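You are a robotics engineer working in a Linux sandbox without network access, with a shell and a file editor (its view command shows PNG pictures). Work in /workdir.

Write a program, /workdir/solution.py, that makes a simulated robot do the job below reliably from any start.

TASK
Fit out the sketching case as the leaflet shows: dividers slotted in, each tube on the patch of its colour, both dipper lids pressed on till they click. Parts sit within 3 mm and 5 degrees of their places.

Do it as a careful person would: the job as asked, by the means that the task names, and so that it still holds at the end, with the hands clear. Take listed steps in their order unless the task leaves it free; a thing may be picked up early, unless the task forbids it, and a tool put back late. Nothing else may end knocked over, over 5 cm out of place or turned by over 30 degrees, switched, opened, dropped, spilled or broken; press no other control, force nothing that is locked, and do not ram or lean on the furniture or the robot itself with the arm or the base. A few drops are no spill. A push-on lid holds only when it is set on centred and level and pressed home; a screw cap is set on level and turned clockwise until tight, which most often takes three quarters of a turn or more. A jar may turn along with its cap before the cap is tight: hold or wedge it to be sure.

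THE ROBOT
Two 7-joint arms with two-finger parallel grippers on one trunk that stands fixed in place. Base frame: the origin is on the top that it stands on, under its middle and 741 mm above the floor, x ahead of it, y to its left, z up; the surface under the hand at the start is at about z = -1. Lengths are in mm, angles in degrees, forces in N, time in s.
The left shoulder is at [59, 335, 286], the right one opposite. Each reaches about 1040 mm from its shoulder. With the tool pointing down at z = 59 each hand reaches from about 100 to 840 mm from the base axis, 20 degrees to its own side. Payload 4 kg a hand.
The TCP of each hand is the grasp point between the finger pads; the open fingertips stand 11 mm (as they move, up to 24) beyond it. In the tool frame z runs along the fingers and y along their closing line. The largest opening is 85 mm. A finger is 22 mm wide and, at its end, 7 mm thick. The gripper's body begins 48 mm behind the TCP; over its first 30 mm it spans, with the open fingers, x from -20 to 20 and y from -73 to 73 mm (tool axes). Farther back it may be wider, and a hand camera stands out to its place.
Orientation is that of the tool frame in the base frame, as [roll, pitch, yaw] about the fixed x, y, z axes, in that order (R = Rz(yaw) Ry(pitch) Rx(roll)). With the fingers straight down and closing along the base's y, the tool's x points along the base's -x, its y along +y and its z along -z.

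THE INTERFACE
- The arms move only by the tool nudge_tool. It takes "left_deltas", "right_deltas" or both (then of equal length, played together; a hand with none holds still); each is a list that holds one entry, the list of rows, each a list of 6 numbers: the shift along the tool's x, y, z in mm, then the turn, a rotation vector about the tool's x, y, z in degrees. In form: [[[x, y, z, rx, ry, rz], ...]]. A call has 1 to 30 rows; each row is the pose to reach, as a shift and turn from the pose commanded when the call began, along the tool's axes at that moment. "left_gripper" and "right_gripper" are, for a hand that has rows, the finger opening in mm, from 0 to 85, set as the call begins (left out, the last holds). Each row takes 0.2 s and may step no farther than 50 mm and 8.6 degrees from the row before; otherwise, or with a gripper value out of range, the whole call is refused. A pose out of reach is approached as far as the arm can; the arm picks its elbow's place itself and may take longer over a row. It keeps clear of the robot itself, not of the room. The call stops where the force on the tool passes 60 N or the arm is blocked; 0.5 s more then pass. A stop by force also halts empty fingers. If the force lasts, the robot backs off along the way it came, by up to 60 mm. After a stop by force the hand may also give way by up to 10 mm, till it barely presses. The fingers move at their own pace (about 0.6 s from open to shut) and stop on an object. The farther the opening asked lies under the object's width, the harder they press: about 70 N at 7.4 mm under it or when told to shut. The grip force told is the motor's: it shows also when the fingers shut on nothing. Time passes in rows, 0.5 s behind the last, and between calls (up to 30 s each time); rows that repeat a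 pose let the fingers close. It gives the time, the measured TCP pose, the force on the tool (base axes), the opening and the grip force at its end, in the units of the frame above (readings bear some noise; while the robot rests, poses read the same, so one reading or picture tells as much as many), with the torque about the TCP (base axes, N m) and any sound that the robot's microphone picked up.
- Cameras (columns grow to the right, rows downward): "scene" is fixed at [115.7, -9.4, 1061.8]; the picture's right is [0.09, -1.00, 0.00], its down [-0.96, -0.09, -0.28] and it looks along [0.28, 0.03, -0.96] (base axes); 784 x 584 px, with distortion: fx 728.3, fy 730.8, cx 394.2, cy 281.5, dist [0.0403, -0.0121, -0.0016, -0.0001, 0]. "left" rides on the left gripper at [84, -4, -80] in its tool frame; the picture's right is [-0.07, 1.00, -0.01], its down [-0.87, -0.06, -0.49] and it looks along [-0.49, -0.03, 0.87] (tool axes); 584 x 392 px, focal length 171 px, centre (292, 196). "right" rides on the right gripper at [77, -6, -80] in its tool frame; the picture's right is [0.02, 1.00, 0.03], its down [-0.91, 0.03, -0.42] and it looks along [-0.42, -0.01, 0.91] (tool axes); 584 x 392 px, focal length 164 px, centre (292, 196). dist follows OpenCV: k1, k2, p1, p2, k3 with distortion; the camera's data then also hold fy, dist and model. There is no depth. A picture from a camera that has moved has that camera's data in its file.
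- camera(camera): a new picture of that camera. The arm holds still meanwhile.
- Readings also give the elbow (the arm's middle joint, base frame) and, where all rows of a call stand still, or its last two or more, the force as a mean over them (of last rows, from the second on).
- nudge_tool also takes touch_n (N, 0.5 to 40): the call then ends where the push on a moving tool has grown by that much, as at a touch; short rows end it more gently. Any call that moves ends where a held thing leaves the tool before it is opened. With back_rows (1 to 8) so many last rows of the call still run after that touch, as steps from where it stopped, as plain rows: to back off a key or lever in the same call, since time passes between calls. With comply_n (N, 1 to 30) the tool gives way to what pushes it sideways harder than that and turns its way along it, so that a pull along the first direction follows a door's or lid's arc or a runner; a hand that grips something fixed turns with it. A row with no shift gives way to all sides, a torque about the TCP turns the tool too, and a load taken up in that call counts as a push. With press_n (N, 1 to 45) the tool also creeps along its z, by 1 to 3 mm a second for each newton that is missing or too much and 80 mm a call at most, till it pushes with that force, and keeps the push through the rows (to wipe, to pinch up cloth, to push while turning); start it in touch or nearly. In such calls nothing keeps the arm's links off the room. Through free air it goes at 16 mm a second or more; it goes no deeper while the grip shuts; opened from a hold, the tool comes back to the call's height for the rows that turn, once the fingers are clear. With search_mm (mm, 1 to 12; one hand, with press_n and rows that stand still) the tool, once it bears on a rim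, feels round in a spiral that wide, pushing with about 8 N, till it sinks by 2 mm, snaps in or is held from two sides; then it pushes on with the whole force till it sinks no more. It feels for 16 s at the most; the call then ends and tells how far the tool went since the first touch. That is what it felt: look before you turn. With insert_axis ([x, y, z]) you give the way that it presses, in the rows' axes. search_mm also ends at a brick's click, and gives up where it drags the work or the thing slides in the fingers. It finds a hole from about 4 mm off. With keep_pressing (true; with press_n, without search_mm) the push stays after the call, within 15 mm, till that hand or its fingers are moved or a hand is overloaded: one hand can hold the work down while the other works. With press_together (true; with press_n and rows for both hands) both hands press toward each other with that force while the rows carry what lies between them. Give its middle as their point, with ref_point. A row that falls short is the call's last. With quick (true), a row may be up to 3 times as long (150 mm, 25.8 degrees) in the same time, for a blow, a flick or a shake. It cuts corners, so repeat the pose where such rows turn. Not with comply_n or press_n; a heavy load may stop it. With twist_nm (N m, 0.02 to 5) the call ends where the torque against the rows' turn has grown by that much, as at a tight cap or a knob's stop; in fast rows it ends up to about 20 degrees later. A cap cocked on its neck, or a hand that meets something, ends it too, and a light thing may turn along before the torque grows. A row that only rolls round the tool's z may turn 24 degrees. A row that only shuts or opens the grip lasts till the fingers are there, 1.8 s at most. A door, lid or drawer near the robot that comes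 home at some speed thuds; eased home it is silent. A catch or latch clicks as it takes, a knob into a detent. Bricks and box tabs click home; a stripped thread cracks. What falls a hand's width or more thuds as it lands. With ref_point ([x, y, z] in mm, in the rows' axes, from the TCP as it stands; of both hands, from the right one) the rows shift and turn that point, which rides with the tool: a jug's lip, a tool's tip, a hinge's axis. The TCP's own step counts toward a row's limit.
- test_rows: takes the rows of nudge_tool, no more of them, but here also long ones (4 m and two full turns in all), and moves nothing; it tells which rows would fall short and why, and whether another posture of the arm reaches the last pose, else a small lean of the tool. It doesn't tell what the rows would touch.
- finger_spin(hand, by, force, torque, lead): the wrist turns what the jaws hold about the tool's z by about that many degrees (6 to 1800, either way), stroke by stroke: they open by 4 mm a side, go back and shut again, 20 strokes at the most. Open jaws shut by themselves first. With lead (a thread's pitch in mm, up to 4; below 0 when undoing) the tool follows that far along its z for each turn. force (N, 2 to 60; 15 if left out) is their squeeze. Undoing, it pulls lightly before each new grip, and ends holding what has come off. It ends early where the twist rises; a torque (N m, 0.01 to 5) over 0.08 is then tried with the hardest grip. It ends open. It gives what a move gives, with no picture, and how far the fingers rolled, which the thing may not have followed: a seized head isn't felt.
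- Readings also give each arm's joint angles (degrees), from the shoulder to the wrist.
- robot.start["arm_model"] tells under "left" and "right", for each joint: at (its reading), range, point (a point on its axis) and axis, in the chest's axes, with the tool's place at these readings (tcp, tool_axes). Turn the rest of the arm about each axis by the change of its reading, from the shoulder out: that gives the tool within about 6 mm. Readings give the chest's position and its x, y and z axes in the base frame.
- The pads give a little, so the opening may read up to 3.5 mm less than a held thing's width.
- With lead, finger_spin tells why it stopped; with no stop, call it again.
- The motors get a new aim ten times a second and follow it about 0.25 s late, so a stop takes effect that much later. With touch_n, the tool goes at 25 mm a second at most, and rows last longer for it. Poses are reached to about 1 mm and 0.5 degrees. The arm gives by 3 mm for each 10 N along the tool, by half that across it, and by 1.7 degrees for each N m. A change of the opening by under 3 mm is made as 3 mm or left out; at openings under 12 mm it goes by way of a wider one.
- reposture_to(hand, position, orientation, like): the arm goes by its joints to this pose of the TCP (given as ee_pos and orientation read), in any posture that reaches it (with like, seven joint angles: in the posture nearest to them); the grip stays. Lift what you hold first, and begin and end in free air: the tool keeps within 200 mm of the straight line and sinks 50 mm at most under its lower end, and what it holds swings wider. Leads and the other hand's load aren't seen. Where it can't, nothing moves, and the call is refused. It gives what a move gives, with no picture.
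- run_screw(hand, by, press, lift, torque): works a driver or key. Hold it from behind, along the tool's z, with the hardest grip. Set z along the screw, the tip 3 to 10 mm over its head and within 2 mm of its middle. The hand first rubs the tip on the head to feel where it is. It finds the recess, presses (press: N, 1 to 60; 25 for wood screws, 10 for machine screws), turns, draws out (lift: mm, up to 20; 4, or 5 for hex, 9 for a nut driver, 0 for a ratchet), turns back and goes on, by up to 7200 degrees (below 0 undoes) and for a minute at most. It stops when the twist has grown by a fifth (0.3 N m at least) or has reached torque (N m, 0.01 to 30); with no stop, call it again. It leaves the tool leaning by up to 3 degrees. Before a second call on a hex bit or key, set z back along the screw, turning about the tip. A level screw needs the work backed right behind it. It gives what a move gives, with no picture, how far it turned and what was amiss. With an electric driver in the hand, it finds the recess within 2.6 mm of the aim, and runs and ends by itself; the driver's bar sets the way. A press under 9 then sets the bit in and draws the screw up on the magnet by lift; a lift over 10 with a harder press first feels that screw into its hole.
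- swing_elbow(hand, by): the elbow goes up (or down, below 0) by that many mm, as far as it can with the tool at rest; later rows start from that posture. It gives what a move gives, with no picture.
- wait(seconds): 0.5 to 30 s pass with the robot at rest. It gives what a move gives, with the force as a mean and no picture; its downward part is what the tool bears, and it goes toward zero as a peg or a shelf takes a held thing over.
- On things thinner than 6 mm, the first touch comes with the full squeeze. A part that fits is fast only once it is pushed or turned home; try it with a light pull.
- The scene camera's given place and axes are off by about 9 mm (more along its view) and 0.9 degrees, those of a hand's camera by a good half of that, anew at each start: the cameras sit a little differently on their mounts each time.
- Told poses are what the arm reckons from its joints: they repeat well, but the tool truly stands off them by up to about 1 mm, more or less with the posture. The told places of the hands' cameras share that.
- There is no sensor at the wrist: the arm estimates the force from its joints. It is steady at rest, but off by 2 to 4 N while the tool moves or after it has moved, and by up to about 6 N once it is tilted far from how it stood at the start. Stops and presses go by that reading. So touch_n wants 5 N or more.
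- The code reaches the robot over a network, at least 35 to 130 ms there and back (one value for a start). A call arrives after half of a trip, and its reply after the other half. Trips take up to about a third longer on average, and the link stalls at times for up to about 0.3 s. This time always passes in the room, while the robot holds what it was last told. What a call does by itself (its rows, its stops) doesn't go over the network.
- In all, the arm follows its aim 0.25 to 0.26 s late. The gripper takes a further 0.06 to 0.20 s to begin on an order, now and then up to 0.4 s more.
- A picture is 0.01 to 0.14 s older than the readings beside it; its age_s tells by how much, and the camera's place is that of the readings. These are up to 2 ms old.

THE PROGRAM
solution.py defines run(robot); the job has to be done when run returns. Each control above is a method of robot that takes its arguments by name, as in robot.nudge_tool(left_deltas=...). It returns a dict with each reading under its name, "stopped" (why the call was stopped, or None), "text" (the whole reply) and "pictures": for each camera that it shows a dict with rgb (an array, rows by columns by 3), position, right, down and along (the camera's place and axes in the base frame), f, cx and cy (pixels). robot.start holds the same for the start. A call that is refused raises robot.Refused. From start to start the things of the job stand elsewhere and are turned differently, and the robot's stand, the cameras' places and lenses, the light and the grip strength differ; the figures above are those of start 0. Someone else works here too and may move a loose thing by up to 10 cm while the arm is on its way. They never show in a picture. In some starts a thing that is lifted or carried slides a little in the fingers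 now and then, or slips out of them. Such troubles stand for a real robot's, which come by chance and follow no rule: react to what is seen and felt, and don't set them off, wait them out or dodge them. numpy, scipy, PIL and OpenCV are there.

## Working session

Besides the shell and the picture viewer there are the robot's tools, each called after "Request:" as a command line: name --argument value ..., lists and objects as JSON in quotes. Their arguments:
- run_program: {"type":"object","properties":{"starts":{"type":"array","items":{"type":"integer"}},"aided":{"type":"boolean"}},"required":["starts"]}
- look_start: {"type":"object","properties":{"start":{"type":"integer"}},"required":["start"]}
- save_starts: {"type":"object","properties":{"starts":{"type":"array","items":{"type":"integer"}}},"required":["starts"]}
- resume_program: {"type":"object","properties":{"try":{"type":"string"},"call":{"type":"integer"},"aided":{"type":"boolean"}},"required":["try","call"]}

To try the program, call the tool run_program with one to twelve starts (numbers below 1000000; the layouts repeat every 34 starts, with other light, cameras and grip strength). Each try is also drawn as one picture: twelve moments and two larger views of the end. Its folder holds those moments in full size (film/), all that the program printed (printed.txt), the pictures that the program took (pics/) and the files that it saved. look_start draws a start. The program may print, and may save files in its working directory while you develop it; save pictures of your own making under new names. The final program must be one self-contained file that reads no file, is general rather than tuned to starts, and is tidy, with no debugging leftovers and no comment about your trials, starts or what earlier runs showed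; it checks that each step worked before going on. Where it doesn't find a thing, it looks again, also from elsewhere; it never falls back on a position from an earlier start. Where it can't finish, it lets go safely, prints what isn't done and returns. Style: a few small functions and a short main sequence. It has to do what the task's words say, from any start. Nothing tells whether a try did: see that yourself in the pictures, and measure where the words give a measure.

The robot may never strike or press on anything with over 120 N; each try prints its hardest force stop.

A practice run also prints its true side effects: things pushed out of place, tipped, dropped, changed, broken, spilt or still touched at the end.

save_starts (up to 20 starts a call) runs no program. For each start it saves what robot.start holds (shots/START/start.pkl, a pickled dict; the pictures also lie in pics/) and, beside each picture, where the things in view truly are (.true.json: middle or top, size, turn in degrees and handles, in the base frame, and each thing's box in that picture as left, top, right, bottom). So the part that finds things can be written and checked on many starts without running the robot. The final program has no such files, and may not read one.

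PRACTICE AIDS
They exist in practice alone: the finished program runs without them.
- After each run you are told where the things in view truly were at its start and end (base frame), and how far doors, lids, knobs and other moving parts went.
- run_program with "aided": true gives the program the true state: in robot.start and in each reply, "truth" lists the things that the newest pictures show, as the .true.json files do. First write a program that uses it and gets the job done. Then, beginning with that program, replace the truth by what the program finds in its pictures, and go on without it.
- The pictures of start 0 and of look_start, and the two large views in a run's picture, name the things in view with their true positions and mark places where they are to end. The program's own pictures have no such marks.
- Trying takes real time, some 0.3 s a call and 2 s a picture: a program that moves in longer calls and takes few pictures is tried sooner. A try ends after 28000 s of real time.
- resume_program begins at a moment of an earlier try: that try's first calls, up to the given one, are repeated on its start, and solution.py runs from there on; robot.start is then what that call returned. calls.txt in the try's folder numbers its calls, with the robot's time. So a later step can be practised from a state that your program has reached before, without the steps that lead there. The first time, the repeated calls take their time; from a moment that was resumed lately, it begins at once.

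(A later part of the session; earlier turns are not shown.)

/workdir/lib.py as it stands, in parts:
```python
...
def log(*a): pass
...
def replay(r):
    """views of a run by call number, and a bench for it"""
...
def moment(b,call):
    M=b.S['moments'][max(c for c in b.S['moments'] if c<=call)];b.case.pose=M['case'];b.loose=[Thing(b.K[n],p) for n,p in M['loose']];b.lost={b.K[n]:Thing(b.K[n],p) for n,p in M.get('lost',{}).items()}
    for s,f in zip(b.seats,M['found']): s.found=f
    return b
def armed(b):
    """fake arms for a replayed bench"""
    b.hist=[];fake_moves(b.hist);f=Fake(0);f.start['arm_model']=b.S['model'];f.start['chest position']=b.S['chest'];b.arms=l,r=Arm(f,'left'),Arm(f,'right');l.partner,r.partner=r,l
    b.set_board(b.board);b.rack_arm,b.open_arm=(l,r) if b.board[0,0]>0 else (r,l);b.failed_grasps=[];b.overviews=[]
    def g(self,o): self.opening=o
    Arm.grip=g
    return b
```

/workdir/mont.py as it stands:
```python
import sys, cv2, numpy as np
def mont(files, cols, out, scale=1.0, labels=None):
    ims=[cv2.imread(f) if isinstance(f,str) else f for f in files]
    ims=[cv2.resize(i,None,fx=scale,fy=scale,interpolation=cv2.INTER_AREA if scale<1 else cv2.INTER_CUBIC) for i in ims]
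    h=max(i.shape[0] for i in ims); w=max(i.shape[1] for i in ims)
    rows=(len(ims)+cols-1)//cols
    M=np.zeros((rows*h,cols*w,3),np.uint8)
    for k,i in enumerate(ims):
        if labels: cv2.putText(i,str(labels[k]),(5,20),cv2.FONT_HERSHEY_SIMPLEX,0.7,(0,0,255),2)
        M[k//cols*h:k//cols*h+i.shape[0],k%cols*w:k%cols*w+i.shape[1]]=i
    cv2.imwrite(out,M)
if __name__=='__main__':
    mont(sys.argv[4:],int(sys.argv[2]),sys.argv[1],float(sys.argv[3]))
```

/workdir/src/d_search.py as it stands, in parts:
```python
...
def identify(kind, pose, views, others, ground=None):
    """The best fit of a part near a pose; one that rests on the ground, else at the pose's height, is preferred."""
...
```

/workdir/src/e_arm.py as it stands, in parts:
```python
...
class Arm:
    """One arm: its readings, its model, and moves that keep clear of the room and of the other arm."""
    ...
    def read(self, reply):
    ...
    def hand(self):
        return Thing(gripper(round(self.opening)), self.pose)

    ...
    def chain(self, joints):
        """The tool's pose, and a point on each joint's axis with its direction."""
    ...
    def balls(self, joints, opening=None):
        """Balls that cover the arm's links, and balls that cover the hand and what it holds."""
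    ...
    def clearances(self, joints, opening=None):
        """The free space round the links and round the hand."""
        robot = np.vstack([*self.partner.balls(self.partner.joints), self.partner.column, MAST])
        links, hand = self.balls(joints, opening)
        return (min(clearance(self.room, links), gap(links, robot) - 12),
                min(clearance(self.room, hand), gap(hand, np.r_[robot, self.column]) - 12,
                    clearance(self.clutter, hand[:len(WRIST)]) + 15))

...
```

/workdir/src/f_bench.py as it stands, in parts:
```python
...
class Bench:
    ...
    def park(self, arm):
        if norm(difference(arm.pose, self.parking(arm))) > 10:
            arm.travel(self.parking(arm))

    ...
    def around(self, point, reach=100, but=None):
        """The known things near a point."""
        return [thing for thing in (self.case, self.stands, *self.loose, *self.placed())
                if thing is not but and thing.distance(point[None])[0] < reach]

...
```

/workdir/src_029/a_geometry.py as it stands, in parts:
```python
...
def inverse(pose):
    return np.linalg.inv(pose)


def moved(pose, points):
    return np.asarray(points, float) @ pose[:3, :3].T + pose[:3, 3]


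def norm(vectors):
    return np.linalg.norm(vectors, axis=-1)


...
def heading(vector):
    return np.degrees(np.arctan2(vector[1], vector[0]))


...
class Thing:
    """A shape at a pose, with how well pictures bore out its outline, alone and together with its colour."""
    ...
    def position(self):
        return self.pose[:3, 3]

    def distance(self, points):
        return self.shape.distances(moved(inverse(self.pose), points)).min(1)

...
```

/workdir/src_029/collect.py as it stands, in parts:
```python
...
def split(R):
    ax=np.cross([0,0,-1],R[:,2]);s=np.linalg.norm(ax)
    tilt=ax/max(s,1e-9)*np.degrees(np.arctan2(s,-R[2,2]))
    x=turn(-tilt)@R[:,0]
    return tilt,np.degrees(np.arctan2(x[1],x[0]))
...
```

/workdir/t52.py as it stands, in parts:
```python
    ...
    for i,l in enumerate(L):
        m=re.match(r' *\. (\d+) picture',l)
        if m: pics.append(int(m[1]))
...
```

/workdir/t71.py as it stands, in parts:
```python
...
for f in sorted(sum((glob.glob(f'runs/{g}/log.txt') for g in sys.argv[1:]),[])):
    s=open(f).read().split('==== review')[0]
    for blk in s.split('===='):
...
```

```bash
cd /workdir && grep -nE "^ \. (32[0-9]|33[0-9]|34[01]) [lr]" runs/033_start123/log.txt | cut -c1-330; ls runs/033_start123; grep -n -A3 -E "^ *33[2-5]\b" runs/033_start123/calls.txt | cut -c1-400 | head -20
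```

```text
511: . 321 l t 603.6 [-218.77 133.1 129.97] az 89.17 [-19.03 56.35] F [ 0.1 -2.7 -1.7] M [ 0.15 0.15 -0.53] w 3.5 24.4 J [ 16 46 6 107 -27 85 -64]  
512: . 322 l t 607.6 [-39.9 0.35 100.37] az -178.63 [-89.87 -2.15] F [ 0.4 -0.3 -0.6] M [-0.32 0. 0. ] w 3.5 23.9 J [ 5 71 7 117 -92 96 -83]  
513: . 323 r t 609.0 [ 0.08 -500.48 339.87] az -0.13 [-0.1 0. ] F [-0.5 0.3 0.2] M [-0.1 -0.13 0.07] w 19.2 0.0 J [-22 14 -1 83 0 84 20]  
514: . 324 r t 613.6 [ -16.19 -124.38 149.67] az 1.27 [89.98 2. ] F [ 0.7 0.1 -1.1] M [ 0.02 -0.54 -0.01] w 19.2 0.0 J [-17 64 -6 115 -76 85 87]  
516: . 326 r t 614.9 [ 2.85 -94.38 99.97] az 1.57 [90.07 2.47] F [-1.7 -0.6 -1.7] M [ 0. -0.33 -0.38] w 19.2 0.0 J [-14 71 -8 108 -79 83 88]  
519: . 328 r t 616.1 [ -8.31 -80.86 99.77] az -2.83 [91.29 -4.52] F [-0.6 0.3 -1.6] M [ 0.2 -0.63 -0.24] w 19.2 0.0 J [-14 73 -10 114 -84 81 96]  
520: . 329 r t 618.3 [ -6.01 -45.79 100.57] az -2.83 [91.79 -4.54] F [-1. -0.1 -2.9] M [ 0.33 -0.68 -0.27] w 19.2 0.0 J [-10 74 -12 114 -89 80 96]  
521: . 330 r t 619.3 [ -5.8 -45.98 100.27] az -2.33 [91.62 -3.72] F [-0.8 -0.2 -2.7] M [ 0.18 -0.53 -0.13] w 3.5 23.8 J [-10 73 -12 113 -88 80 96]  
523: . 331 l t 620.5 [-40.2 0.15 100.17] az -178.73 [-89.88 -2. ] F [ 0.3 -0.5 -0.2] M [-0.14 0.09 -0.07] w 19.9 0.0 J [ 5 71 7 117 -92 96 -83]  
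524: . 332 l t 622.4 [-42.1 70.22 99.87] az -178.73 [-89.88 -2. ] F [ 0.7 -0.1 0.2] M [-0.08 0. 0.01] w 19.9 0.1 J [ -3 71 10 116 -82 99 -82]  
525: . 333 l t 624.8 [-21.81 90.15 213.27] az 170.97 [-81.69 4.87] F [ 0.6 -0.9 0.1] M [-0.22 0.14 -0.22] w 19.9 0.1 J [ -1 49 17 114 -75 99 -70] stopped (left hand): the arm was blocked; the commanded pose is now the measured one {'the left forearm leant on something, up to 54 N': ''}
530: . 335 r t 626.2 [ -5.49 -46.38 160.17] az -2.33 [91.82 -3.74] F [-2.4 -0.1 -2.6] M [ 0.23 -0.39 -0.48] w 3.5 24.0 J [-11 65 -13 118 -89 80 91]  {'the left forearm leant on something, up to 5 N': ''}
534: . 337 l t 634.2 [-110.25 -88.38 289.47] az -148.93 [ 28.03 -47.2 ] F [2.9 1.2 1.5] M [-0.18 0.41 0.11] w 19.9 0.1 J [83 36 0 82 49 90 54]  
536: . 339 l t 635.8 [-119.31 -70.31 288.87] az -159.53 [ 19.31 -51.71] F [0.7 3.2 1.1] M [-0.35 0.22 -0.23] w 19.9 0.2 J [88 29 4 96 52 80 55]  
538: . 341 l t 640.2 [ -0.2 315.78 340.07] az 0.17 [-0.2 -0. ] F [ 1.4 -0.1 -1. ] M [-0.04 0.05 -0.07] w 19.9 0.1 J [12 13 17 84 -4 84 7]  
calls.txt
film
film.png
log.txt
pics
printed.txt
solution.py
state.pkl
332:332 622.4 s nudge_tool
333:333 624.8 s reposture_to
334:334 624.9 s camera
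335:335 626.2 s nudge_tool
336-336 626.3 s camera
337-337 634.2 s reposture_to
338-338 634.3 s camera
```

```bash
cd /workdir && sed -n '/^def plan_hand_over/,/^def [a-z_]*(/p' src/g_planning.py; grep -l "leant on" runs/*/log.txt; grep -h "leant on" runs/0[23]*/log.txt | sed -E 's/.*(the [a-z ]* leant on something, up to [0-9]* N).*/\1/' | sort | uniq -c
```

```text
def plan_hand_over(bench, giver, seat):
    """The taker's grasp, its pose in the giver's frame, and the giver's pose."""
    taker, joints = giver.partner, giver.joints
    try:
        giver.joints = giver.posture(bench.parking(giver))
        for grasp, relative in list(takeovers(bench, giver, seat)):
            for pose in meeting_poses(bench, giver, relative):
                giver.joints = giver.posture(pose)
                if giver.joints is not None:
                    hovering = taker.posture(pose @ relative @ shift(z=-HOVER), 4, grasp.hold.width + 16)
                    if hovering is not None and taker.solve(pose @ relative, hovering) is not None:
                        return grasp, relative, pose
    finally:
        giver.joints = joints
    raise Trouble('the other hand cannot take it over')


runs/019_start1/log.txt
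runs/019_start15/log.txt
runs/022_start5/log.txt
runs/029_start83/log.txt
runs/033_start123/log.txt
      1 the left forearm leant on something, up to 5 N
      1 the left forearm leant on something, up to 54 N
      1 the left upper arm leant on something, up to 25 N
      1 the left upper arm leant on something, up to 60 N
      1 the left upper arm leant on something, up to 63 N
      1 the left upper arm leant on something, up to 7 N
```

```bash
cd /workdir && cat > t74.py <<'E'
from lib import *
b=armed(moment(replay('033_start123'),333));l,r=b.arms
print('board',b.board[:3,3],heading(b.board[:,0]),b.scale)
r.joints=np.array([-10,73,-12,113,-88,80,96.]);l.opening=20;r.opening=3.5
for q in ([-3,71,10,116,-82,99,-82],[-1,49,17,114,-75,99,-70],[12,13,17,84,-4,84,7]):
    q=np.array(q,float);links,hand=l.balls(q)
    print(q,np.round(l.clearances(q)))
    print(np.c_[moved(inverse(b.board),links[:,:3]),links[:,3],l.room.distance(links[:,:3])-links[:,3]].round())
    print('wrist',moved(inverse(b.board),hand[:7,:3]).round()[[0,2]])
l.joints=np.array([-3,71,10,116,-82,99,-82.]);l.pose=l.chain(l.joints)[0]
def rep(self,pose,joints): print('leg',joints.round());self.pose,self.joints=pose,joints;return True
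Arm.reposture=rep
b.park(l)
E
python3 t74.py; grep -n "leant on" runs/0[12]*/log.txt | cut -c1-260; ls runs/033_start123/film
```

```text
board [456.78  20.62  10.73] -1.4730108309661714 0.9658525540991711
[ -3.  71.  10. 116. -82.  99. -82.] [-17. -18.]
[[-292.  313.  314.   62.   35.]
 [-235.  318.  333.   61.   31.]
 [-178.  322.  353.   60.   28.]
 [-121.  327.  372.   59.   24.]
 [ -65.  331.  392.   62.   17.]
 [  -8.  336.  411.   76.   -2.]
 [ -17.  344.  349.   58.    8.]
 [ -25.  351.  288.   52.    7.]
 [ -33.  359.  226.   50.    1.]
 [ -42.  367.  164.   49.   -6.]
 [ -50.  375.  102.   52.  -17.]]
wrist [[-50. 376. 102.]
 [-48. 271. 103.]]
[ -1.  49.  17. 114. -75.  99. -70.] [-42. -43.]
[[-314.  308.  354.   62.   40.]
 [-268.  310.  393.   61.   39.]
 [-223.  312.  432.   60.   38.]
 [-177.  314.  471.   59.   37.]
 [-132.  316.  511.   62.   32.]
 [ -86.  318.  550.   76.   16.]
 [ -70.  335.  491.   58.   17.]
 [ -54.  351.  433.   52.    7.]
 [ -37.  367.  374.   50.   -7.]
 [ -21.  384.  316.   49.  -23.]
 [  -5.  400.  257.   52.  -42.]]
wrist [[ -5. 401. 258.]
 [-11. 297. 242.]]
[12. 13. 17. 84. -4. 84.  7.] [42. 31.]
[[-377.  299.  392.   62.   49.]
 [-363.  297.  451.   61.   52.]
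 [-349.  294.  509.   60.   56.]
 [-336.  292.  568.   59.   59.]
 [-322.  290.  626.   62.   58.]
 [-309.  287.  685.   76.   47.]
 [-247.  293.  678.   58.   59.]
 [-184.  299.  671.   52.   59.]
 [-122.  304.  663.   50.   56.]
 [ -60.  310.  656.   49.   51.]
 [   2.  316.  649.   52.   42.]]
wrist [[  2. 316. 650.]
 [  2. 315. 545.]]
leg [10. 13. 15. 84. -3. 83.  6.]
runs/019_start1/log.txt:962: . 650 r t 1183.9 [ -14.31 -287.88 113.9 ] az 179.33 [60.92 38.38] F [-2. 1.5 6.1] M [-0.94 -0.82 -0.19] w 54.7 0.0 J [ -2 70 19 65 -51 116 -175]  {'the right wrist leant on something, up to 13 N': ''}
runs/019_start1/log.txt:963: . 651 r t 1185.9 [ -26.3 -269.09 103.8 ] az 179.23 [60.78 38.43] F [-3.2 1.3 6. ] M [-0.84 -0.85 -0.24] w 54.7 0.0 J [ 0 70 19 69 -51 113 -173] stopped in row 1 (right hand): the force on the tool changed by  {'the right wrist lean
runs/019_start1/log.txt:965: . 652 r t 1186.9 [ -21.24 -275.99 107.2 ] az 179.33 [60.94 38.44] F [-3.8 2.9 6.4] M [-0.89 -0.68 -0.26] w 54.7 0.0 J [ -1 70 19 67 -51 114 -174] stopped in row 3 (right hand): the arm was blocked; the commanded pose is now the mea
runs/019_start15/log.txt:903: . 578 l t 1161.8 [ 12.35 -25.21 470.85] az -81.51 [-30.6 -20.11] F [-0.1 2.6 -2.4] M [-0.6 -0.14 -0.27] w 42.8 0.1 J [98 -8 48 91 1 58 28]  {'the left upper arm leant on something, up to 36 N': '', 'hardest press of base, trunk or
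runs/019_start15/log.txt:905: . 579 l t 1163.3 [ 14.01 -18.13 465.65] az -79.81 [-29.32 -20.52] F [-0.2 0.4 -0.4] M [-0.08 -0.09 -0.02] w 42.8 0.1 J [95 -8 46 92 2 58 27] stopped (left hand): the arm was blocked (upper arm on something outside); the commanded 
runs/019_start15/log.txt:907: . 580 l t 1164.5 [ 8.93 -14.39 471.35] az -80.01 [-28.04 -20.54] F [-1.2 1.9 0.9] M [-0.29 -0.14 -0.08] w 42.8 0.0 J [94 -8 44 90 3 61 25] stopped in row 4 (left hand): the arm was blocked (upper arm on something outside); the com
runs/019_start15/log.txt:909: . 581 l t 1171.2 [ 0.18 324.98 340.45] az -0.01 [ 0.1 -0.2] F [ 0.6 -0.2 -1.1] M [ 0.12 0.04 -0.12] w 42.8 0.1 J [-22 -1 -21 100 0 81 1]  {'the left upper arm leant on something, up to 22 N': '', 'hardest press of base, trunk or a
runs/019_start15/log.txt:1458: . 896 l t 1863.3 [ 8.53 -28.59 468.65] az -81.71 [-30.85 -19.71] F [ 2.9 3.6 -2.6] M [-0.64 0.21 -0.44] w 42.8 0.0 J [99 -8 48 91 1 58 28]  {'the left upper arm leant on something, up to 36 N': '', 'hardest press of base, trunk o
runs/019_start15/log.txt:1460: . 897 l t 1865.5 [ 21.67 4.82 458.25] az -74.11 [-26.81 -20.88] F [ 1. 3.6 -1.8] M [-0.57 -0.02 -0.31] w 42.8 0.0 J [84 -7 38 92 0 60 26] stopped (left hand): the arm was blocked; the commanded pose is now the measured one {'the 
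runs/019_start15/log.txt:1462: . 898 l t 1866.7 [ 17. 8.75 464.55] az -74.21 [-25.71 -20.79] F [ 0.1 3.6 -2.5] M [-0.68 -0.09 -0.23] w 42.8 0.1 J [83 -7 36 90 2 62 24] stopped in row 3 (left hand): the arm was blocked (upper arm on something outside); the comm
runs/019_start15/log.txt:1465: . 899 l t 1872.8 [ -0.02 325.08 340.35] az -0.11 [-0.1 0. ] F [ 0.9 2.7 -0.7] M [-0.42 0.02 -0.19] w 42.8 0.0 J [-25 -1 -24 100 0 81 2]  {'the left upper arm leant on something, up to 22 N': '', 'hardest press of base, trunk or a
runs/022_start5/log.txt:525: . 347 l t 744.9 [ 5.08 114.27 158.14] az 140.73 [-66.44 53.08] F [ 1.1 -2. 0.1] M [-0.06 -0.04 -0.27] w 19.9 0.1 J [ -10 64 0 86 -49 106 -104] stopped (left hand): the arm was blocked (upper arm on something outside); the commanded
runs/022_start5/log.txt:1698: . 1256 l t 2764.4 [-122.17 326.39 114.84] az -99.97 [-0.2 0.03] F [ 0.4 -1.4 0.1] M [ 0.04 -0.18 0.05] w 85.0 0.1 J [-42 10 -35 141 11 32 92]  {'the left upper arm leant on something, up to 25 N': '', 'hardest press of base, trunk
runs/022_start5/log.txt:1889: . 1426 l t 3134.2 [-122.08 326.28 115.14] az -99.87 [ 0.05 -0.31] F [0.5 0.2 0.5] M [ 0.01 -0.14 -0.1 ] w 85.0 0.0 J [-43 10 -37 141 11 31 91]  {'the left upper arm leant on something, up to 7 N': '', 'hardest press of base, trunk
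runs/029_start83/log.txt:1149: . 764 l t 1220.1 [-77.03 251.92 97.87] az -49.09 [-15.16 16.77] F [1.4 0.3 2. ] M [ 0.07 0.16 -0.1 ] w 10.0 23.5 J [ -7 24 -6 129 -18 46 64] stopped (left hand): the arm was blocked (upper arm on something outside); the commanded
00_0s.png
01_58s.png
02_97s.png
03_195s.png
04_276s.png
05_426s.png
06_592s.png
07_865s.png
08_1031s.png
09_1268s.png
10_1483s.png
11_1782s.png
```

```bash
cd /workdir && cat src/g_planning.py; cat ed.py; cat build.py
```

```text
# ---------------------------------------------------------------- choosing a grasp

HOVER, LET_GO = 55, 3  # height from which a part is looked at; least opening beyond its width to let it go
REGRASP = 38  # the cost of setting a part aside to take it anew, where each mm that it has to drop costs 1
Plan = collections.namedtuple('Plan', 'cost grasp tool opening')


def tilt(tool):
    return np.degrees(np.arctan2(norm(tool[:2, 2]), -tool[2, 2]))


def effort(start, tool):
    """A cost for turning the tool to a pose, which favours an upright one."""
    return tilt(tool) / 4 + norm(difference(start, tool)[3:]) / 90


def finger_room(things, tool, *openings):
    points = moved(tool, np.vstack([finger_points(opening) for opening in openings]))
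    return min([thing.distance(points).min() for thing in things], default=99)


def above(bench, tool, hold, height):
    """The tool's pose raised until the part that it holds is that high over the case's floor."""
    return shift(z=bench.case.position[2] + height - moved(tool @ hold.pose, hold.shape.corners)[:, 2].min()) @ tool


def carrying_height(hold):
    """High enough to clear the case, even if the part has turned between the pads."""
    return 42 + .5 * hold.shape.half[0]


def hover_pose(bench, tool):
    hover = tool @ shift(z=-HOVER)
    return shift(z=max(0, bench.board[2, 3] + 75 - hover[2, 3])) @ hover


def headroom(bench, tool, opening):
    """How far above a pose the fingers have to stay, not to meet the case or what is in it."""
    points = moved(tool, finger_points(opening))
    points = points[points[:, 2] < points[:, 2].min() + 25]
    things = bench.ground, *bench.around(points.mean(0), 45)
    return 40 * (1 - min(thing.free_share(points + 40 * UP, points, .7).min() for thing in things))


def release_pose(bench, target, hold):
    """The lowest tool pose from which to let a part go onto its target.

    A tube stands on its tail, its other end raised as far as the fingers need it to be.
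    """
    goal, opening = bench.case.pose @ target, hold.width + LET_GO
    tool = goal @ inverse(hold.pose)
    if hold.shape.family == 'tube':
        tail, things = moved(goal, [-hold.shape.half[0], 0, 0]), bench.around(tool[:3, 3], 60)
        tools = (about(tail, -pitch * bench.case.pose[:3, 1]) @ tool for pitch in np.arange(0, 19, .5))
        tool = next((pose for pose in tools if finger_room(things, pose, opening) > 1), tool)
    return shift(z=headroom(bench, tool, opening)) @ tool


def drop(bench, target, tool, hold):
    """How far a part would fall to its target from a tool pose; infinite if that is too far for it."""
    height = moved(tool @ hold.pose - bench.case.pose @ target, hold.shape.corners)[:, 2].min()
    return height if height < (5 if hold.shape.family == 'tube' else 24) else np.inf


def way_in(bench, arm, seat, hold, start):
    """The cost and the best of the part's equal poses in a seat that the arm can reach with this hold, or None."""
    options = []
    for roll, symmetry in itertools.product({seat.kind.heel, -seat.kind.heel}, seat.kind.symmetries):
        target = seat.pose @ turn(x=roll) @ symmetry
        if tilt(target @ inverse(hold.pose)) < 32:
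            tool = release_pose(bench, target, hold)
            options.append((drop(bench, target, tool, hold) + effort(start, tool), target, tool))
    for cost, target, tool in cheapest(options):
        if cost < REGRASP and arm.reaches(tool):
            return cost, target
    return REGRASP, None


def alike(a, b):
    """Whether the fingertips of two tool poses close on about the same spots."""
    return abs(a[:, 1] @ b[:, 1]) > .9 and norm((a - b) @ [0, 0, 22, 1]) < 12


def plan_grasp(bench, arm, part, seat, bound=150):
    """The best way for an arm to take a part for its seat, or None if all cost more than the bound."""
    kind, things = part.shape, bench.around(part.position, 120, part)
    firm = [thing for thing in things if thing not in bench.loose]

    def crowding(tool, width, spare):
        room, floor, wall = (finger_room(near, tool, width, width + spare) for near in (things, [bench.ground], [arm.room]))
        if floor < -3 or room < -1 and finger_room(firm, tool, width, width + spare) < -1:
            return np.inf
        return (16 - spare) / 2 + 2 * max(0, 4 - room) ** 2 + 60 * ramp(floor, 1.5, -1) ** 2 + 4 * max(0, 5 - wall)
    options, best = [], None
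    for symmetry, grasp in itertools.product(kind.symmetries, kind.grasps):
        tool = part.pose @ symmetry @ grasp.tool
        if tool[2, 2] < -.66:
            roll = abs(wrap(heading(tool[:, 0]) - heading(tool[:3, 3] - arm.shoulder)))
            failures = sum(alike(tool, failed) for failed in bench.failed_grasps)
            options.append((grasp.cost + tilt(tool) / 8 + roll / 90 + 25 * failures, grasp, tool))
    for least, grasp, tool in cheapest(options):
        if least > bound - 3:
            break
        cost, spare = min((least + crowding(tool, grasp.hold.width, spare), spare) for spare in (16, 11, 6))
        opening = grasp.hold.width + grasp.spare + spare
        if cost < bound and all(arm.posture(pose, 3, opening) is not None for pose in (tool, hover_pose(bench, tool))):
            cost += way_in(bench, arm, seat, grasp.hold, tool)[0]
            if cost < bound:
                best, bound = Plan(cost, grasp, tool, opening), cost
    return best


def waypoints(bench, arm, seat):
    """Places by which a small part is carried, so as not to pass over cells that are still empty."""
    (x, y), start = seat.pose[:2, 3], moved(inverse(bench.case.pose), arm.pose[:3, 3])
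    if seat.kind.half[0] > 60 or bench.over_case(arm.pose[:3, 3]):
        return []
    places = [(-165, -185), (-165, y)][int(start[0] < -130 or start[1] > 0):] if seat.base else [(x, -185)]
    return [moved(bench.case.pose, [*place, 0]) for place in places]


def spare_place(bench, arm):
    """A tool pose that sets the held part on a free place near the case, as nearly at rest as it can, or None."""
    hold, things, spots = arm.held, bench.around(bench.board[:3, 3], 999), []
    footprint = box(np.linspace(-1, 1, 15) * hold.shape.half[0], np.linspace(-1, 1, 4) * (hold.shape.half[1] + 12), [0])
    places = np.r_[box(range(-120, 121, 20), range(-330, -170, 20), [BOARD]), box([-235], range(-150, 151, 50), [TABLE])]
    for place, yaw in itertools.product(bench.scale * places, range(0, 360, 45)):
        spot = bench.board @ shift(*place) @ turn(z=yaw) @ hold.shape.rest
        room = min(thing.distance(moved(spot, footprint)).min() for thing in things)
        if room > 5 and (place[0] > -200 or yaw % 180 == 90):
            shared = all(each.is_near(spot[:3, 3]) for each in bench.arms)
            spots.append((abs(place[0]) / 40 - min(room, 30) - 12 * shared, spot, place[2]))
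    for most, (_, spot, level) in itertools.product((45, 30, 15, 0), cheapest(spots)[:30]):
        tool = min((spot @ symmetry @ inverse(hold.pose) for symmetry in hold.shape.symmetries),
                   key=lambda pose: effort(arm.pose, pose))
        tool = about(spot[:3, 3], unit(swing(tool[:3, 2], -UP)) * max(0, tilt(tool) - most)) @ tool
        tool = above(bench, tool, hold, level)
        rise = headroom(bench, tool, hold.width + LET_GO)
        if rise < 12 and arm.reaches(shift(z=rise) @ tool):
            return shift(z=rise) @ tool
    return None


def hands_gap(relative, opening, other_opening):
    """The space between a hand and another one at that pose in its frame."""
    def one_way(pose, own, other):
        fingers = np.c_[finger_points(own), np.zeros(len(finger_points(own)))]
        return clearance(Thing(gripper(round(other)), pose), np.r_[WRIST, fingers])
    return min(one_way(relative, opening, other_opening), one_way(inverse(relative), other_opening, opening),
               gap(WRIST, np.c_[moved(relative, WRIST[:, :3]), WRIST[:, 3]]))


def takeovers(bench, giver, seat):
    """Grasps with which the other hand could take the held part and set it in, and its pose in the giver's frame."""
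    hold, options = giver.held, []
    for symmetry, grasp in itertools.product(seat.kind.symmetries, seat.kind.usual_grasps):
        relative = hold.pose @ symmetry @ grasp.tool
        if relative[2, 2] < .3 and grasp.cost < 12 and not grasp.spare:
            room = min(hands_gap(relative, hold.width + extra, grasp.hold.width + 16 - extra) for extra in (0, 16))
            options += [(grasp.cost - min(room, 15), grasp, relative)] * int(room > 4)
    for _, grasp, relative in cheapest(options)[:12]:
        if way_in(bench, giver.partner, seat, grasp.hold, giver.pose)[1] is not None:
            yield grasp, relative


def meeting_poses(bench, giver, relative):
    """Poses of the giver's tool in which the two hands lean toward each other, each from its own side."""
    options = []
    for lean, spin, skew in itertools.product(range(0, 91, 15), range(0, 360, 30), (0, 30, -30)):
        taking = turn(z=skew) @ turn(x=lean * giver.side) @ pointing_down(spin)
        giving = taking @ inverse(relative)
        giving[:3, 3] = 0
        options.append((max(lean, tilt(giving)) + 40 * giving[1, 2] * giver.side + abs(skew) / 6, giving))
    places = [(-40, 0), (-40, -220)][::-1 if giver.held.shape.round else 1]
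    for place, height, (_, giving) in itertools.product(places, (100, 150), cheapest(options)[:24]):
        yield shift(*moved(bench.board, [*place, height])) @ giving


def plan_hand_over(bench, giver, seat):
    """The taker's grasp, its pose in the giver's frame, and the giver's pose."""
    taker, joints = giver.partner, giver.joints
    try:
        giver.joints = giver.posture(bench.parking(giver))
        for grasp, relative in list(takeovers(bench, giver, seat)):
            for pose in meeting_poses(bench, giver, relative):
                giver.joints = giver.posture(pose)
                if giver.joints is not None:
                    hovering = taker.posture(pose @ relative @ shift(z=-HOVER), 4, grasp.hold.width + 16)
                    if hovering is not None and taker.solve(pose @ relative, hovering) is not None:
                        return grasp, relative, pose
    finally:
        giver.joints = joints
    raise Trouble('the other hand cannot take it over')


def sub(f,a,b):
    f='/workdir/src/'+f+'.py';s=open(f).read();assert s.count(a)==1,(s.count(a),a);open(f,'w').write(s.replace(a,b))
def cut(f,a,b,new):
    f='/workdir/src/'+f+'.py';s=open(f).read();assert s.count(a)==1,(s.count(a),a);i=s.index(a);j=s.index(b,i) if b else len(s);open(f,'w').write(s[:i]+new+s[j:])
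import glob,sys
final='final' in sys.argv
src=''.join(open(f).read() for f in sorted(glob.glob('/workdir/src/[a-z]_*.py')))
for a in sys.argv[1:]:
    if a.endswith('.py'): src+='\n\n'+open(a).read()
if final: src=''.join(l for l in src.splitlines(True) if not l.rstrip().endswith('#D'))
open('/workdir/solution.py','w').write(src.rstrip()+'\n');compile(src,'solution.py','exec');print(len(src.splitlines()),'lines')
```

```bash
cd /workdir && for r in runs/03[03]_* runs/029_*; do echo -n "$(basename $r): "; grep "^SEAT lid" $r/log.txt | sed -E 's/.*support ([0-9.]+).*/\1/' | tr '\n' ' '; echo; done | cut -c1-150; grep -l plan_hand_over t*.py; cat src/d_search.py | sed -n '/^def identify/,/^def [a-z_]*(/p'; grep -n -i "lid\|dipper" src/c_parts.py
```

```text
030_start49: 0.53 0.55 0.56 0.55 0.39 0.5 
030_start55: 0.61 0.59 0.55 0.62 0.61 0.62 0.54 0.59 
030_start69: 0.51 0.55 0.54 0.59 0.52 0.52 0.4 0.39 
030_start72: 
030_start74: 0.58 0.65 0.58 0.61 0.56 0.6 
030_start76: 0.66 0.67 0.66 0.62 0.67 0.53 0.57 
030_start79: 0.51 0.49 0.36 0.42 0.41 0.48 
030_start80: 0.58 0.58 0.57 0.49 0.49 0.56 0.51 0.51 
030_start81: 0.61 0.59 0.58 0.67 0.63 0.5 0.54 
030_start92: 0.55 0.57 0.6 0.56 0.51 0.45 0.53 
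030_start94: 
030_start96: 0.57 0.48 0.53 0.57 0.37 0.32 0.54 
033_start105: 0.48 0.44 0.49 0.47 0.46 0.31 0.38 0.45 
033_start108: 
033_start112: 0.4 0.35 0.35 0.39 0.38 0.4 0.37 0.35 0.3 0.57 0.59 0.62 0.54 0.53 0.55 0.42 0.41 0.43 0.35 0.41 0.39 0.63 0.6 0.54 0.52 0.53 0.5 0.39 0
033_start116: 0.63 0.62 0.61 0.59 0.57 0.61 
033_start121: 0.69 0.55 0.65 0.66 0.48 0.5 
033_start123: 0.56 0.55 0.59 0.61 0.52 0.47 0.49 
033_start134: 0.61 0.64 0.62 0.62 0.63 0.65 
033_start209: 0.57 0.56 0.54 0.63 0.54 0.54 0.59 
033_start276: 0.54 0.6 0.64 0.66 0.56 0.65 0.49 0.68 
033_start38: 0.64 0.67 0.56 0.63 0.59 0.58 
033_start72: 0.54 0.56 0.44 0.51 0.39 0.47 
033_start94: 0.57 0.63 0.54 0.6 0.55 0.44 0.5 
029_start100: 0.46 0.45 0.5 0.37 0.46 0.45 0.56 
029_start70: 0.5 0.5 0.59 0.56 0.51 0.45 0.45 
029_start71: 0.5 0.52 0.48 0.47 0.38 0.4 
029_start73: 0.56 0.56 0.56 0.62 0.56 0.44 0.52 
029_start77: 0.62 0.59 0.62 0.39 0.38 0.57 0.59 
029_start78: 0.49 0.48 0.55 0.51 0.41 0.4 
029_start82: 0.58 0.64 0.63 0.65 0.56 0.62 
029_start83: 0.53 0.6 0.52 0.56 0.55 0.59 0.61 
029_start88: 0.49 0.48 0.48 0.52 0.45 0.38 0.41 0.45 
029_start89: 
029_start91: 0.61 0.6 0.54 0.51 0.45 0.51 
029_start99: 0.64 0.65 0.61 0.71 0.48 0.64 
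t27.py
def identify(kind, pose, views, others, ground=None):
    """The best fit of a part near a pose; one that rests on the ground, else at the pose's height, is preferred."""
    def resting_near(start):
        start = settled(kind, start, ground) if ground else start
        return fit_among(kind, start, views, (4, 3, 2, 1.5), others, (8, 8, .7, 5 if kind.family == 'tube' else .5, .5, 10))
    pivot = moved(pose, [0, 0, kind.half[2] * kind.round])
    steps = [(0, 0, 0), *box([-3.5, 3.5], [-3.5, 3.5], [0])]
    leans = [(0, 0, 0)] + [side * pose[:3, k] * min(20, 900 / kind.half[1 - k]) for k in (0, 1) for side in (-1, 1)]
    resting = resting_near(best_of(resting_near(shift(*step) @ pose) for step in steps).pose)
    leaning = [fit_among(kind, about(pivot, lean) @ pose, views, (7, 5, 3, 2), others) for lean in leans]
    free = fit_among(kind, best_of([resting] + leaning).pose, views, (3, 2, 2, 1.5), others)
    STATE['both'] = np.array([resting.support, free.support])  #D
    ends = box([-1, 1], [0], [0]) * kind.half
    only_rolled = not kind.round and norm(moved(free.pose - resting.pose, ends)).max() < 4
    if kind.family == 'tube' and not ground:
        needed = .4
    elif only_rolled and ground:  # a slim part's roll shows poorly in its outline
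        needed = .6
    else:
        needed = 1.05 if kind.half[0] > 60 else .9 if ground else .75
    part = resting if resting.support > needed * free.support else free
    if kind.family == 'divider' and ground:
        ways = [part.pose @ turn(*half_turn) for half_turn in 180 * np.eye(4)[:, :3]]
        way = max(ways, key=lambda way: notch_contrast(kind, way, views))
        part = resting_near(way) if part is resting else fit_among(kind, way, views, (3, 2, 1.5), others)
    if ground and part.position[2] < settled(kind, part.pose, ground)[2, 3] - 10:
        part.support = 0.
    return part


def tumbled(kind, pose, views, others):
23:    solids = [(colour, box([-half_length, half_length], [-1.9, 1.9], [-11.2 * side, -.55 * side]))]
27:        solids.append((colour, [(x, y, side * z) for x, z in outline for y in (-1.9, 1.9)]))
28:    return solids
64:SOLIDS = {
73:    'lid': [('black', lathe((-5.9, 21.2), (5.88, 20.95))), ('steel', lathe((5.86, 21), (5.9, 21)))],
74:    'dipper': [('steel', lathe((-15.6, 20), (8.9, 20.2), (10.4, 17.6))), ('steel', lathe((10.4, 17.6), (15.6, 17.6))),
79:    'dipper': (3.5, 3.4, (0,), (0,)), 'lid': (3.5, -3.4, (0,), (0,)), 'soap': (3.5, 4.7, (0,), (0,)),
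83:    'tape': (0, 11.2, 0, 16), 'dipper': (0, 15.7, 0, 22)}
125:        ways += [(0, roll, 0, -9) for roll in (90, 270, 180)[:2 + (kind.name == 'dipper')]]
143:        super().__init__(SOLIDS[name], scale)
149:        rolls = range(0, 360, 15 if name == 'brush' else 360 if self.family in ('divider', 'dipper', 'lid') else 180)
178:    kinds = {name: Kind(name, scale) for name in SOLIDS}
182:    dippers = [seat('dipper', CELL_ROW, y) for y in COLUMNS[:2]]
186:            + dippers + [seat('lid', CELL_ROW, y, 24.6, base=dipper) for y, dipper in zip(COLUMNS, dippers)]
```

```bash
cd /workdir && cat > t75.py <<'E'
from lib import *
import re
def true_seat(*a): pass
for d in sorted(glob.glob('runs/'+sys.argv[1])):
    r=d.split('/')[1];L=open(d+'/log.txt').read().split('==== review')[0].splitlines();pics=[];ev=[]
    for l in L:
        m=re.match(r' \. (\d+) picture',l)
        if m: pics.append(int(m[1]))
        if l.startswith('SEAT dipper') or l.startswith('SEAT lid'): ev.append((l.split()[1],pics[-3:]))
    if not ev: continue
    b=replay(r);out=[]
    ev=[e for e in ev if e[0]=='dipper'][-2:]+[e for e in ev if e[0]=='lid'][:3]
    for name,p in ev:
        moment(b,p[-1]+60);V=[b.V[n] for n in p]
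        lids=[s for s in b.seats if s.kind.name=='lid']
        seat=min(lids,key=lambda s:norm((b.case.pose@s.pose)[:2,3]-V[0].blockers[0].position[:2]))
        pose=b.case.pose@seat.pose;dp=b.case.pose@seat.base.pose
        oth=[t for t in b.around(pose[:3,3]) if norm((t.position-pose[:3,3])[:2])>15]
        lid=identify(seat.kind,pose,V,oth+[Thing(seat.base.kind,dp)]);dip=identify(seat.base.kind,dp,V,oth)
        out.append('%s %.2f/%.2f=%.2f'%(name[0],lid.support,dip.support,lid.support/dip.support))
    print(r,' | '.join(out),flush=True)
E
(timeout 550 python3 t75.py '033_*' > /tmp/a.txt 2>&1 &) ; timeout 550 python3 t75.py '030_*'; sleep 5; cat /tmp/a.txt
```

```text
030_start49 d 0.22/0.63=0.35 | d 0.25/0.75=0.33 | l 0.53/0.33=1.61 | l 0.56/0.31=1.78 | l 0.56/0.36=1.57
030_start55 d 0.26/0.85=0.31 | d 0.30/0.79=0.39 | l 0.61/0.37=1.62 | l 0.59/0.30=1.93 | l 0.60/0.33=1.85
030_start69 d 0.33/0.68=0.48 | d 0.25/0.65=0.39 | l 0.51/0.27=1.88 | l 0.55/0.31=1.76 | l 0.54/0.28=1.96
030_start74 d 0.20/0.71=0.28 | d 0.21/0.81=0.26 | l 0.58/0.42=1.39 | l 0.65/0.41=1.59 | l 0.58/0.42=1.38
030_start76 d 0.35/0.76=0.46 | d 0.31/0.69=0.45 | l 0.66/0.37=1.78 | l 0.68/0.35=1.95 | l 0.65/0.36=1.80
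030_start79 d 0.29/0.71=0.41 | d 0.21/0.73=0.29 | l 0.53/0.31=1.71 | l 0.50/0.31=1.63 | l 0.40/0.25=1.63
030_start80 d 0.28/0.71=0.39 | d 0.29/0.74=0.39 | l 0.59/0.30=1.94 | l 0.58/0.30=1.94 | l 0.57/0.31=1.87
030_start81 d 0.30/0.85=0.35 | d 0.26/0.86=0.30 | l 0.61/0.42=1.45 | l 0.60/0.33=1.83 | l 0.62/0.39=1.60
030_start92 d 0.30/0.76=0.40 | d 0.30/0.76=0.40 | l 0.55/0.34=1.61 | l 0.57/0.34=1.66 | l 0.60/0.34=1.78
030_start96 d 0.30/0.63=0.48 | d 0.20/0.61=0.33 | l 0.56/0.26=2.13 | l 0.53/0.29=1.80 | l 0.57/0.29=1.95
033_start105 d 0.26/0.57=0.46 | d 0.21/0.59=0.36 | l 0.48/0.25=1.89 | l 0.48/0.25=1.90 | l 0.49/0.26=1.91
033_start112 d 0.28/0.55=0.51 | d 0.32/0.74=0.44 | l 0.43/0.25=1.71 | l 0.35/0.27=1.30 | l 0.36/0.28=1.26
033_start116 d 0.34/0.79=0.43 | d 0.25/0.77=0.32 | l 0.62/0.38=1.64 | l 0.62/0.40=1.54 | l 0.60/0.38=1.60
033_start121 d 0.18/0.72=0.25 | d 0.17/0.75=0.23 | l 0.69/0.37=1.83 | l 0.55/0.35=1.57 | l 0.65/0.33=1.96
033_start123 d 0.34/0.71=0.47 | d 0.31/0.70=0.45 | l 0.56/0.32=1.75 | l 0.55/0.32=1.75 | l 0.60/0.31=1.91
033_start134 d 0.32/0.84=0.38 | d 0.32/0.86=0.37 | l 0.61/0.36=1.69 | l 0.64/0.39=1.65 | l 0.62/0.37=1.66
033_start209 d 0.28/0.79=0.36 | d 0.26/0.80=0.33 | l 0.57/0.37=1.54 | l 0.56/0.29=1.97 | l 0.59/0.34=1.72
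033_start276 d 0.23/0.84=0.27 | d 0.27/0.77=0.35 | l 0.53/0.38=1.41 | l 0.54/0.36=1.51 | l 0.63/0.39=1.62
033_start38 d 0.35/0.80=0.43 | d 0.26/0.67=0.39 | l 0.64/0.34=1.87 | l 0.67/0.39=1.72 | l 0.57/0.33=1.73
033_start72 d 0.27/0.74=0.36 | d 0.21/0.62=0.33 | l 0.54/0.37=1.47 | l 0.49/0.29=1.68 | l 0.47/0.28=1.65
```

```bash
cd /workdir && cat t27.py; sed -n 76,90p src/c_parts.py; sed -n 138,190p src/c_parts.py
```

```text
from lib import *
from t15 import latest
from multiprocessing import Pool
R=latest()
def one(k):
    b=replay(R[k]);armed(moment(b,min(b.S['moments'])));b.loose=[];out=[]
    for name,att,xy in (('short divider',turn(z=30)@turn(x=90),(50,0)),('short divider',turn(z=100)@turn(x=-90),(0,-250)),('long divider',turn(z=60)@turn(x=90),(0,-260)),('long divider',turn(x=180),(0,-260)),('dipper',turn(x=90),(0,-250)),('dipper',turn(z=130)@turn(x=90),(0,-250)),('dipper',turn(x=180),(0,-250)),('lid',turn(x=180),(0,-250)),('soap',turn(x=90),(0,-250)),('tape',turn(y=90),(0,-250))):
        seat=next(s for s in b.seats if s.kind.name==name);K=seat.kind;t=time.time();line=name
        b.loose=[Thing(K,b.board@shift(*xy,BOARD*(xy[1]<0))@K.resting(att))]
        if seat.base: seat.base.found=seat.base.pose
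        try:
            for a in b.arms: a.held=None;b.park(a)
            part,arm,(cost,g,tool,op)=choose(b,seat);b.loose=[]
            arm.opening=op;arm.travel(hover_pose(b,tool),2);arm.held=g.hold;arm.opening=g.hold.width;arm.move(above(b,tool,g.hold,55))
            lean=min(tilt(seat.pose@s@inverse(g.hold.pose)) for s in K.symmetries);line+=' %s c%d t%d w%d lean%d'%(arm.name[0],cost,tilt(tool),g.hold.width,lean)
            if lean>(60 if K.round else 32):
                g2,rel,P=plan_hand_over(b,arm,seat);line+=' HO giver t%d taker t%d c%d gap%d %s'%(tilt(P),tilt(P@rel),g2.cost,hands_gap(rel,g.hold.width,g2.hold.width),moved(inverse(b.board),P[:3,3]).round())
                arm.travel(P);tk=arm.partner;tk.opening=g2.hold.width+16;h=P@rel@shift(z=-HOVER);line+=' v%d'%sum(tk.visit(h@shift(-20,s,-30),2) for s in (-50,50));tk.travel(h,2);tk.move(P@rel);tk.held=g2.hold;arm.held=None;arm.move(arm.pose@shift(z=-70));b.park(arm);carry(b,tk,seat)
            elif way_in(b,arm,seat,g.hold,tool)[1] is None:
                T=spare_place(b,arm);line+=' aside t%d part tilt %d'%(tilt(T),norm(swing((T@g.hold.pose)[:3,2],UP)))
        except Trouble as e: line+=' '+str(e)
        out.append(line+' %ds'%(time.time()-t))
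    print(k,*out,sep='\n  ')
Pool(2).map(one,[int(a) for a in sys.argv[1:]],1)
GRIPS = {  # squeeze below the width, height of the fingertips, places along the part (best first), rolls
    'long divider': (9, -7, (0, -52, 52), (0, 5, 10, 15)), 'short divider': (9, -7, (6, 25, -4), (0, 4, 8, 11, 14, 16, 18, 21)),
    'brush': (4, -4.5, (0, 15, -15, 30), (0,)), 'tube': (5, -7, (44.4,), (6,)),
    'dipper': (3.5, 3.4, (0,), (0,)), 'lid': (3.5, -3.4, (0,), (0,)), 'soap': (3.5, 4.7, (0,), (0,)),
    'tape': (3.5, 6, (0,), (0,)), 'sponge': (4.5, 2, (0,), (0,))}
PRESSES = {  # where the fingertips bear on a part, if not shut on its middle: along it, height, lean, opening
    'long divider': (0, 11.2, 0, 0), 'short divider': (6, 11.2, 0, 0), 'brush': (0, 3.7, 0, 5), 'tube': (16, 9.5, -5, 13),
    'tape': (0, 11.2, 0, 16), 'dipper': (0, 15.7, 0, 22)}


class Hold(Thing):
    """A part between the pads, with its pose in the tool's frame."""

    def __init__(self, kind, pose, width):
        super().__init__(kind, pose)

class Kind(Shape):
    """One sort of part at the kit's scale: how it rests, which turns leave it the same, how it can be held."""

    def __init__(self, name, scale):
        super().__init__(SOLIDS[name], scale)
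        self.name, self.family, self.half = name, name.split()[-1], self.corners.max(0)
        self.round = self.family not in ('divider', 'tube', 'brush')
        slope = turn(y=-7.5 if self.family == 'tube' else 0)
        self.rest, self.heel = self.resting(slope), 6 * (self.family == 'tube')  # a tube heels over to either side
        spins = range(0, 360, 15 if self.round else 180 if name == 'long divider' else 360)
        rolls = range(0, 360, 15 if name == 'brush' else 360 if self.family in ('divider', 'dipper', 'lid') else 180)
        self.symmetries = [turn(z=spin) @ turn(x=roll) for spin in spins for roll in rolls]
        self.notches = scale * {'long divider': box(SHORT_SLOTS, [0], [6]),
                                'short divider': box(SHORT_NOTCHES, [0], [-4])}.get(name, np.zeros((0, 3)))
        self.fixable = np.array([1, 1, 1, name != 'brush', 1, not self.round]) + 1e-3
        self.squeeze, *grips = GRIPS.get(name) or GRIPS[self.family]
        self.usual_grasps = list(usual_grasps(self, scale, slope, *grips))
        self.grasps = self.usual_grasps + list(odd_grasps(self, scale))
        along, height, lean, self.straddle = PRESSES.get(name) or PRESSES.get(self.family, (0, self.half[2] / scale, 0, 0))
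        self.pressing = shift(along * scale, 0, height * scale) @ pointing_down(0, lean) @ shift(z=-fingertip(self.straddle))

    def resting(self, attitude):
        return shift(z=-moved(attitude, self.corners)[:, 2].min()) @ attitude


class Seat:
    """Where a part belongs in the case's frame, and where it was found once it had been put there."""

    def __init__(self, kind, pose, base=None):
        self.kind, self.pose, self.base = kind, pose, base
        self.found, self.needs_click, self.attempts = None, base is not None, 0

    def on_base(self):
        """The seat, centred on the part that it lies on, if there is one."""
        return Seat(self.kind, shift(*(self.base.found - self.pose)[:2, 3]) @ self.pose) if self.base else self


def leaflet(scale):
    """The seats in the order of the leaflet's steps."""
    kinds = {name: Kind(name, scale) for name in SOLIDS}

    def seat(name, x, y, z=0., yaw=0., base=None):
        return Seat(kinds[name], shift(x * scale, y * scale, z * scale) @ turn(z=yaw) @ kinds[name].rest, base)
    dippers = [seat('dipper', CELL_ROW, y) for y in COLUMNS[:2]]
    return ([seat('long divider', x, 0, yaw=90) for x in LONG_SLOTS]
            + [seat('short divider', 25.6, y, .3) for y in SHORT_SLOTS]
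            + [seat(paint + ' tube', TUBE_ROW - .6, y) for paint, y in zip(PAINTS, COLUMNS)][::-1]
            + dippers + [seat('lid', CELL_ROW, y, 24.6, base=dipper) for y, dipper in zip(COLUMNS, dippers)]
            + [seat(name, CELL_ROW, y) for name, y in zip(('soap', 'tape', 'sponge'), COLUMNS[::-1])]
            + [seat('brush', x, 0, 14.7, -90) for x in BRUSH_RESTS])
```

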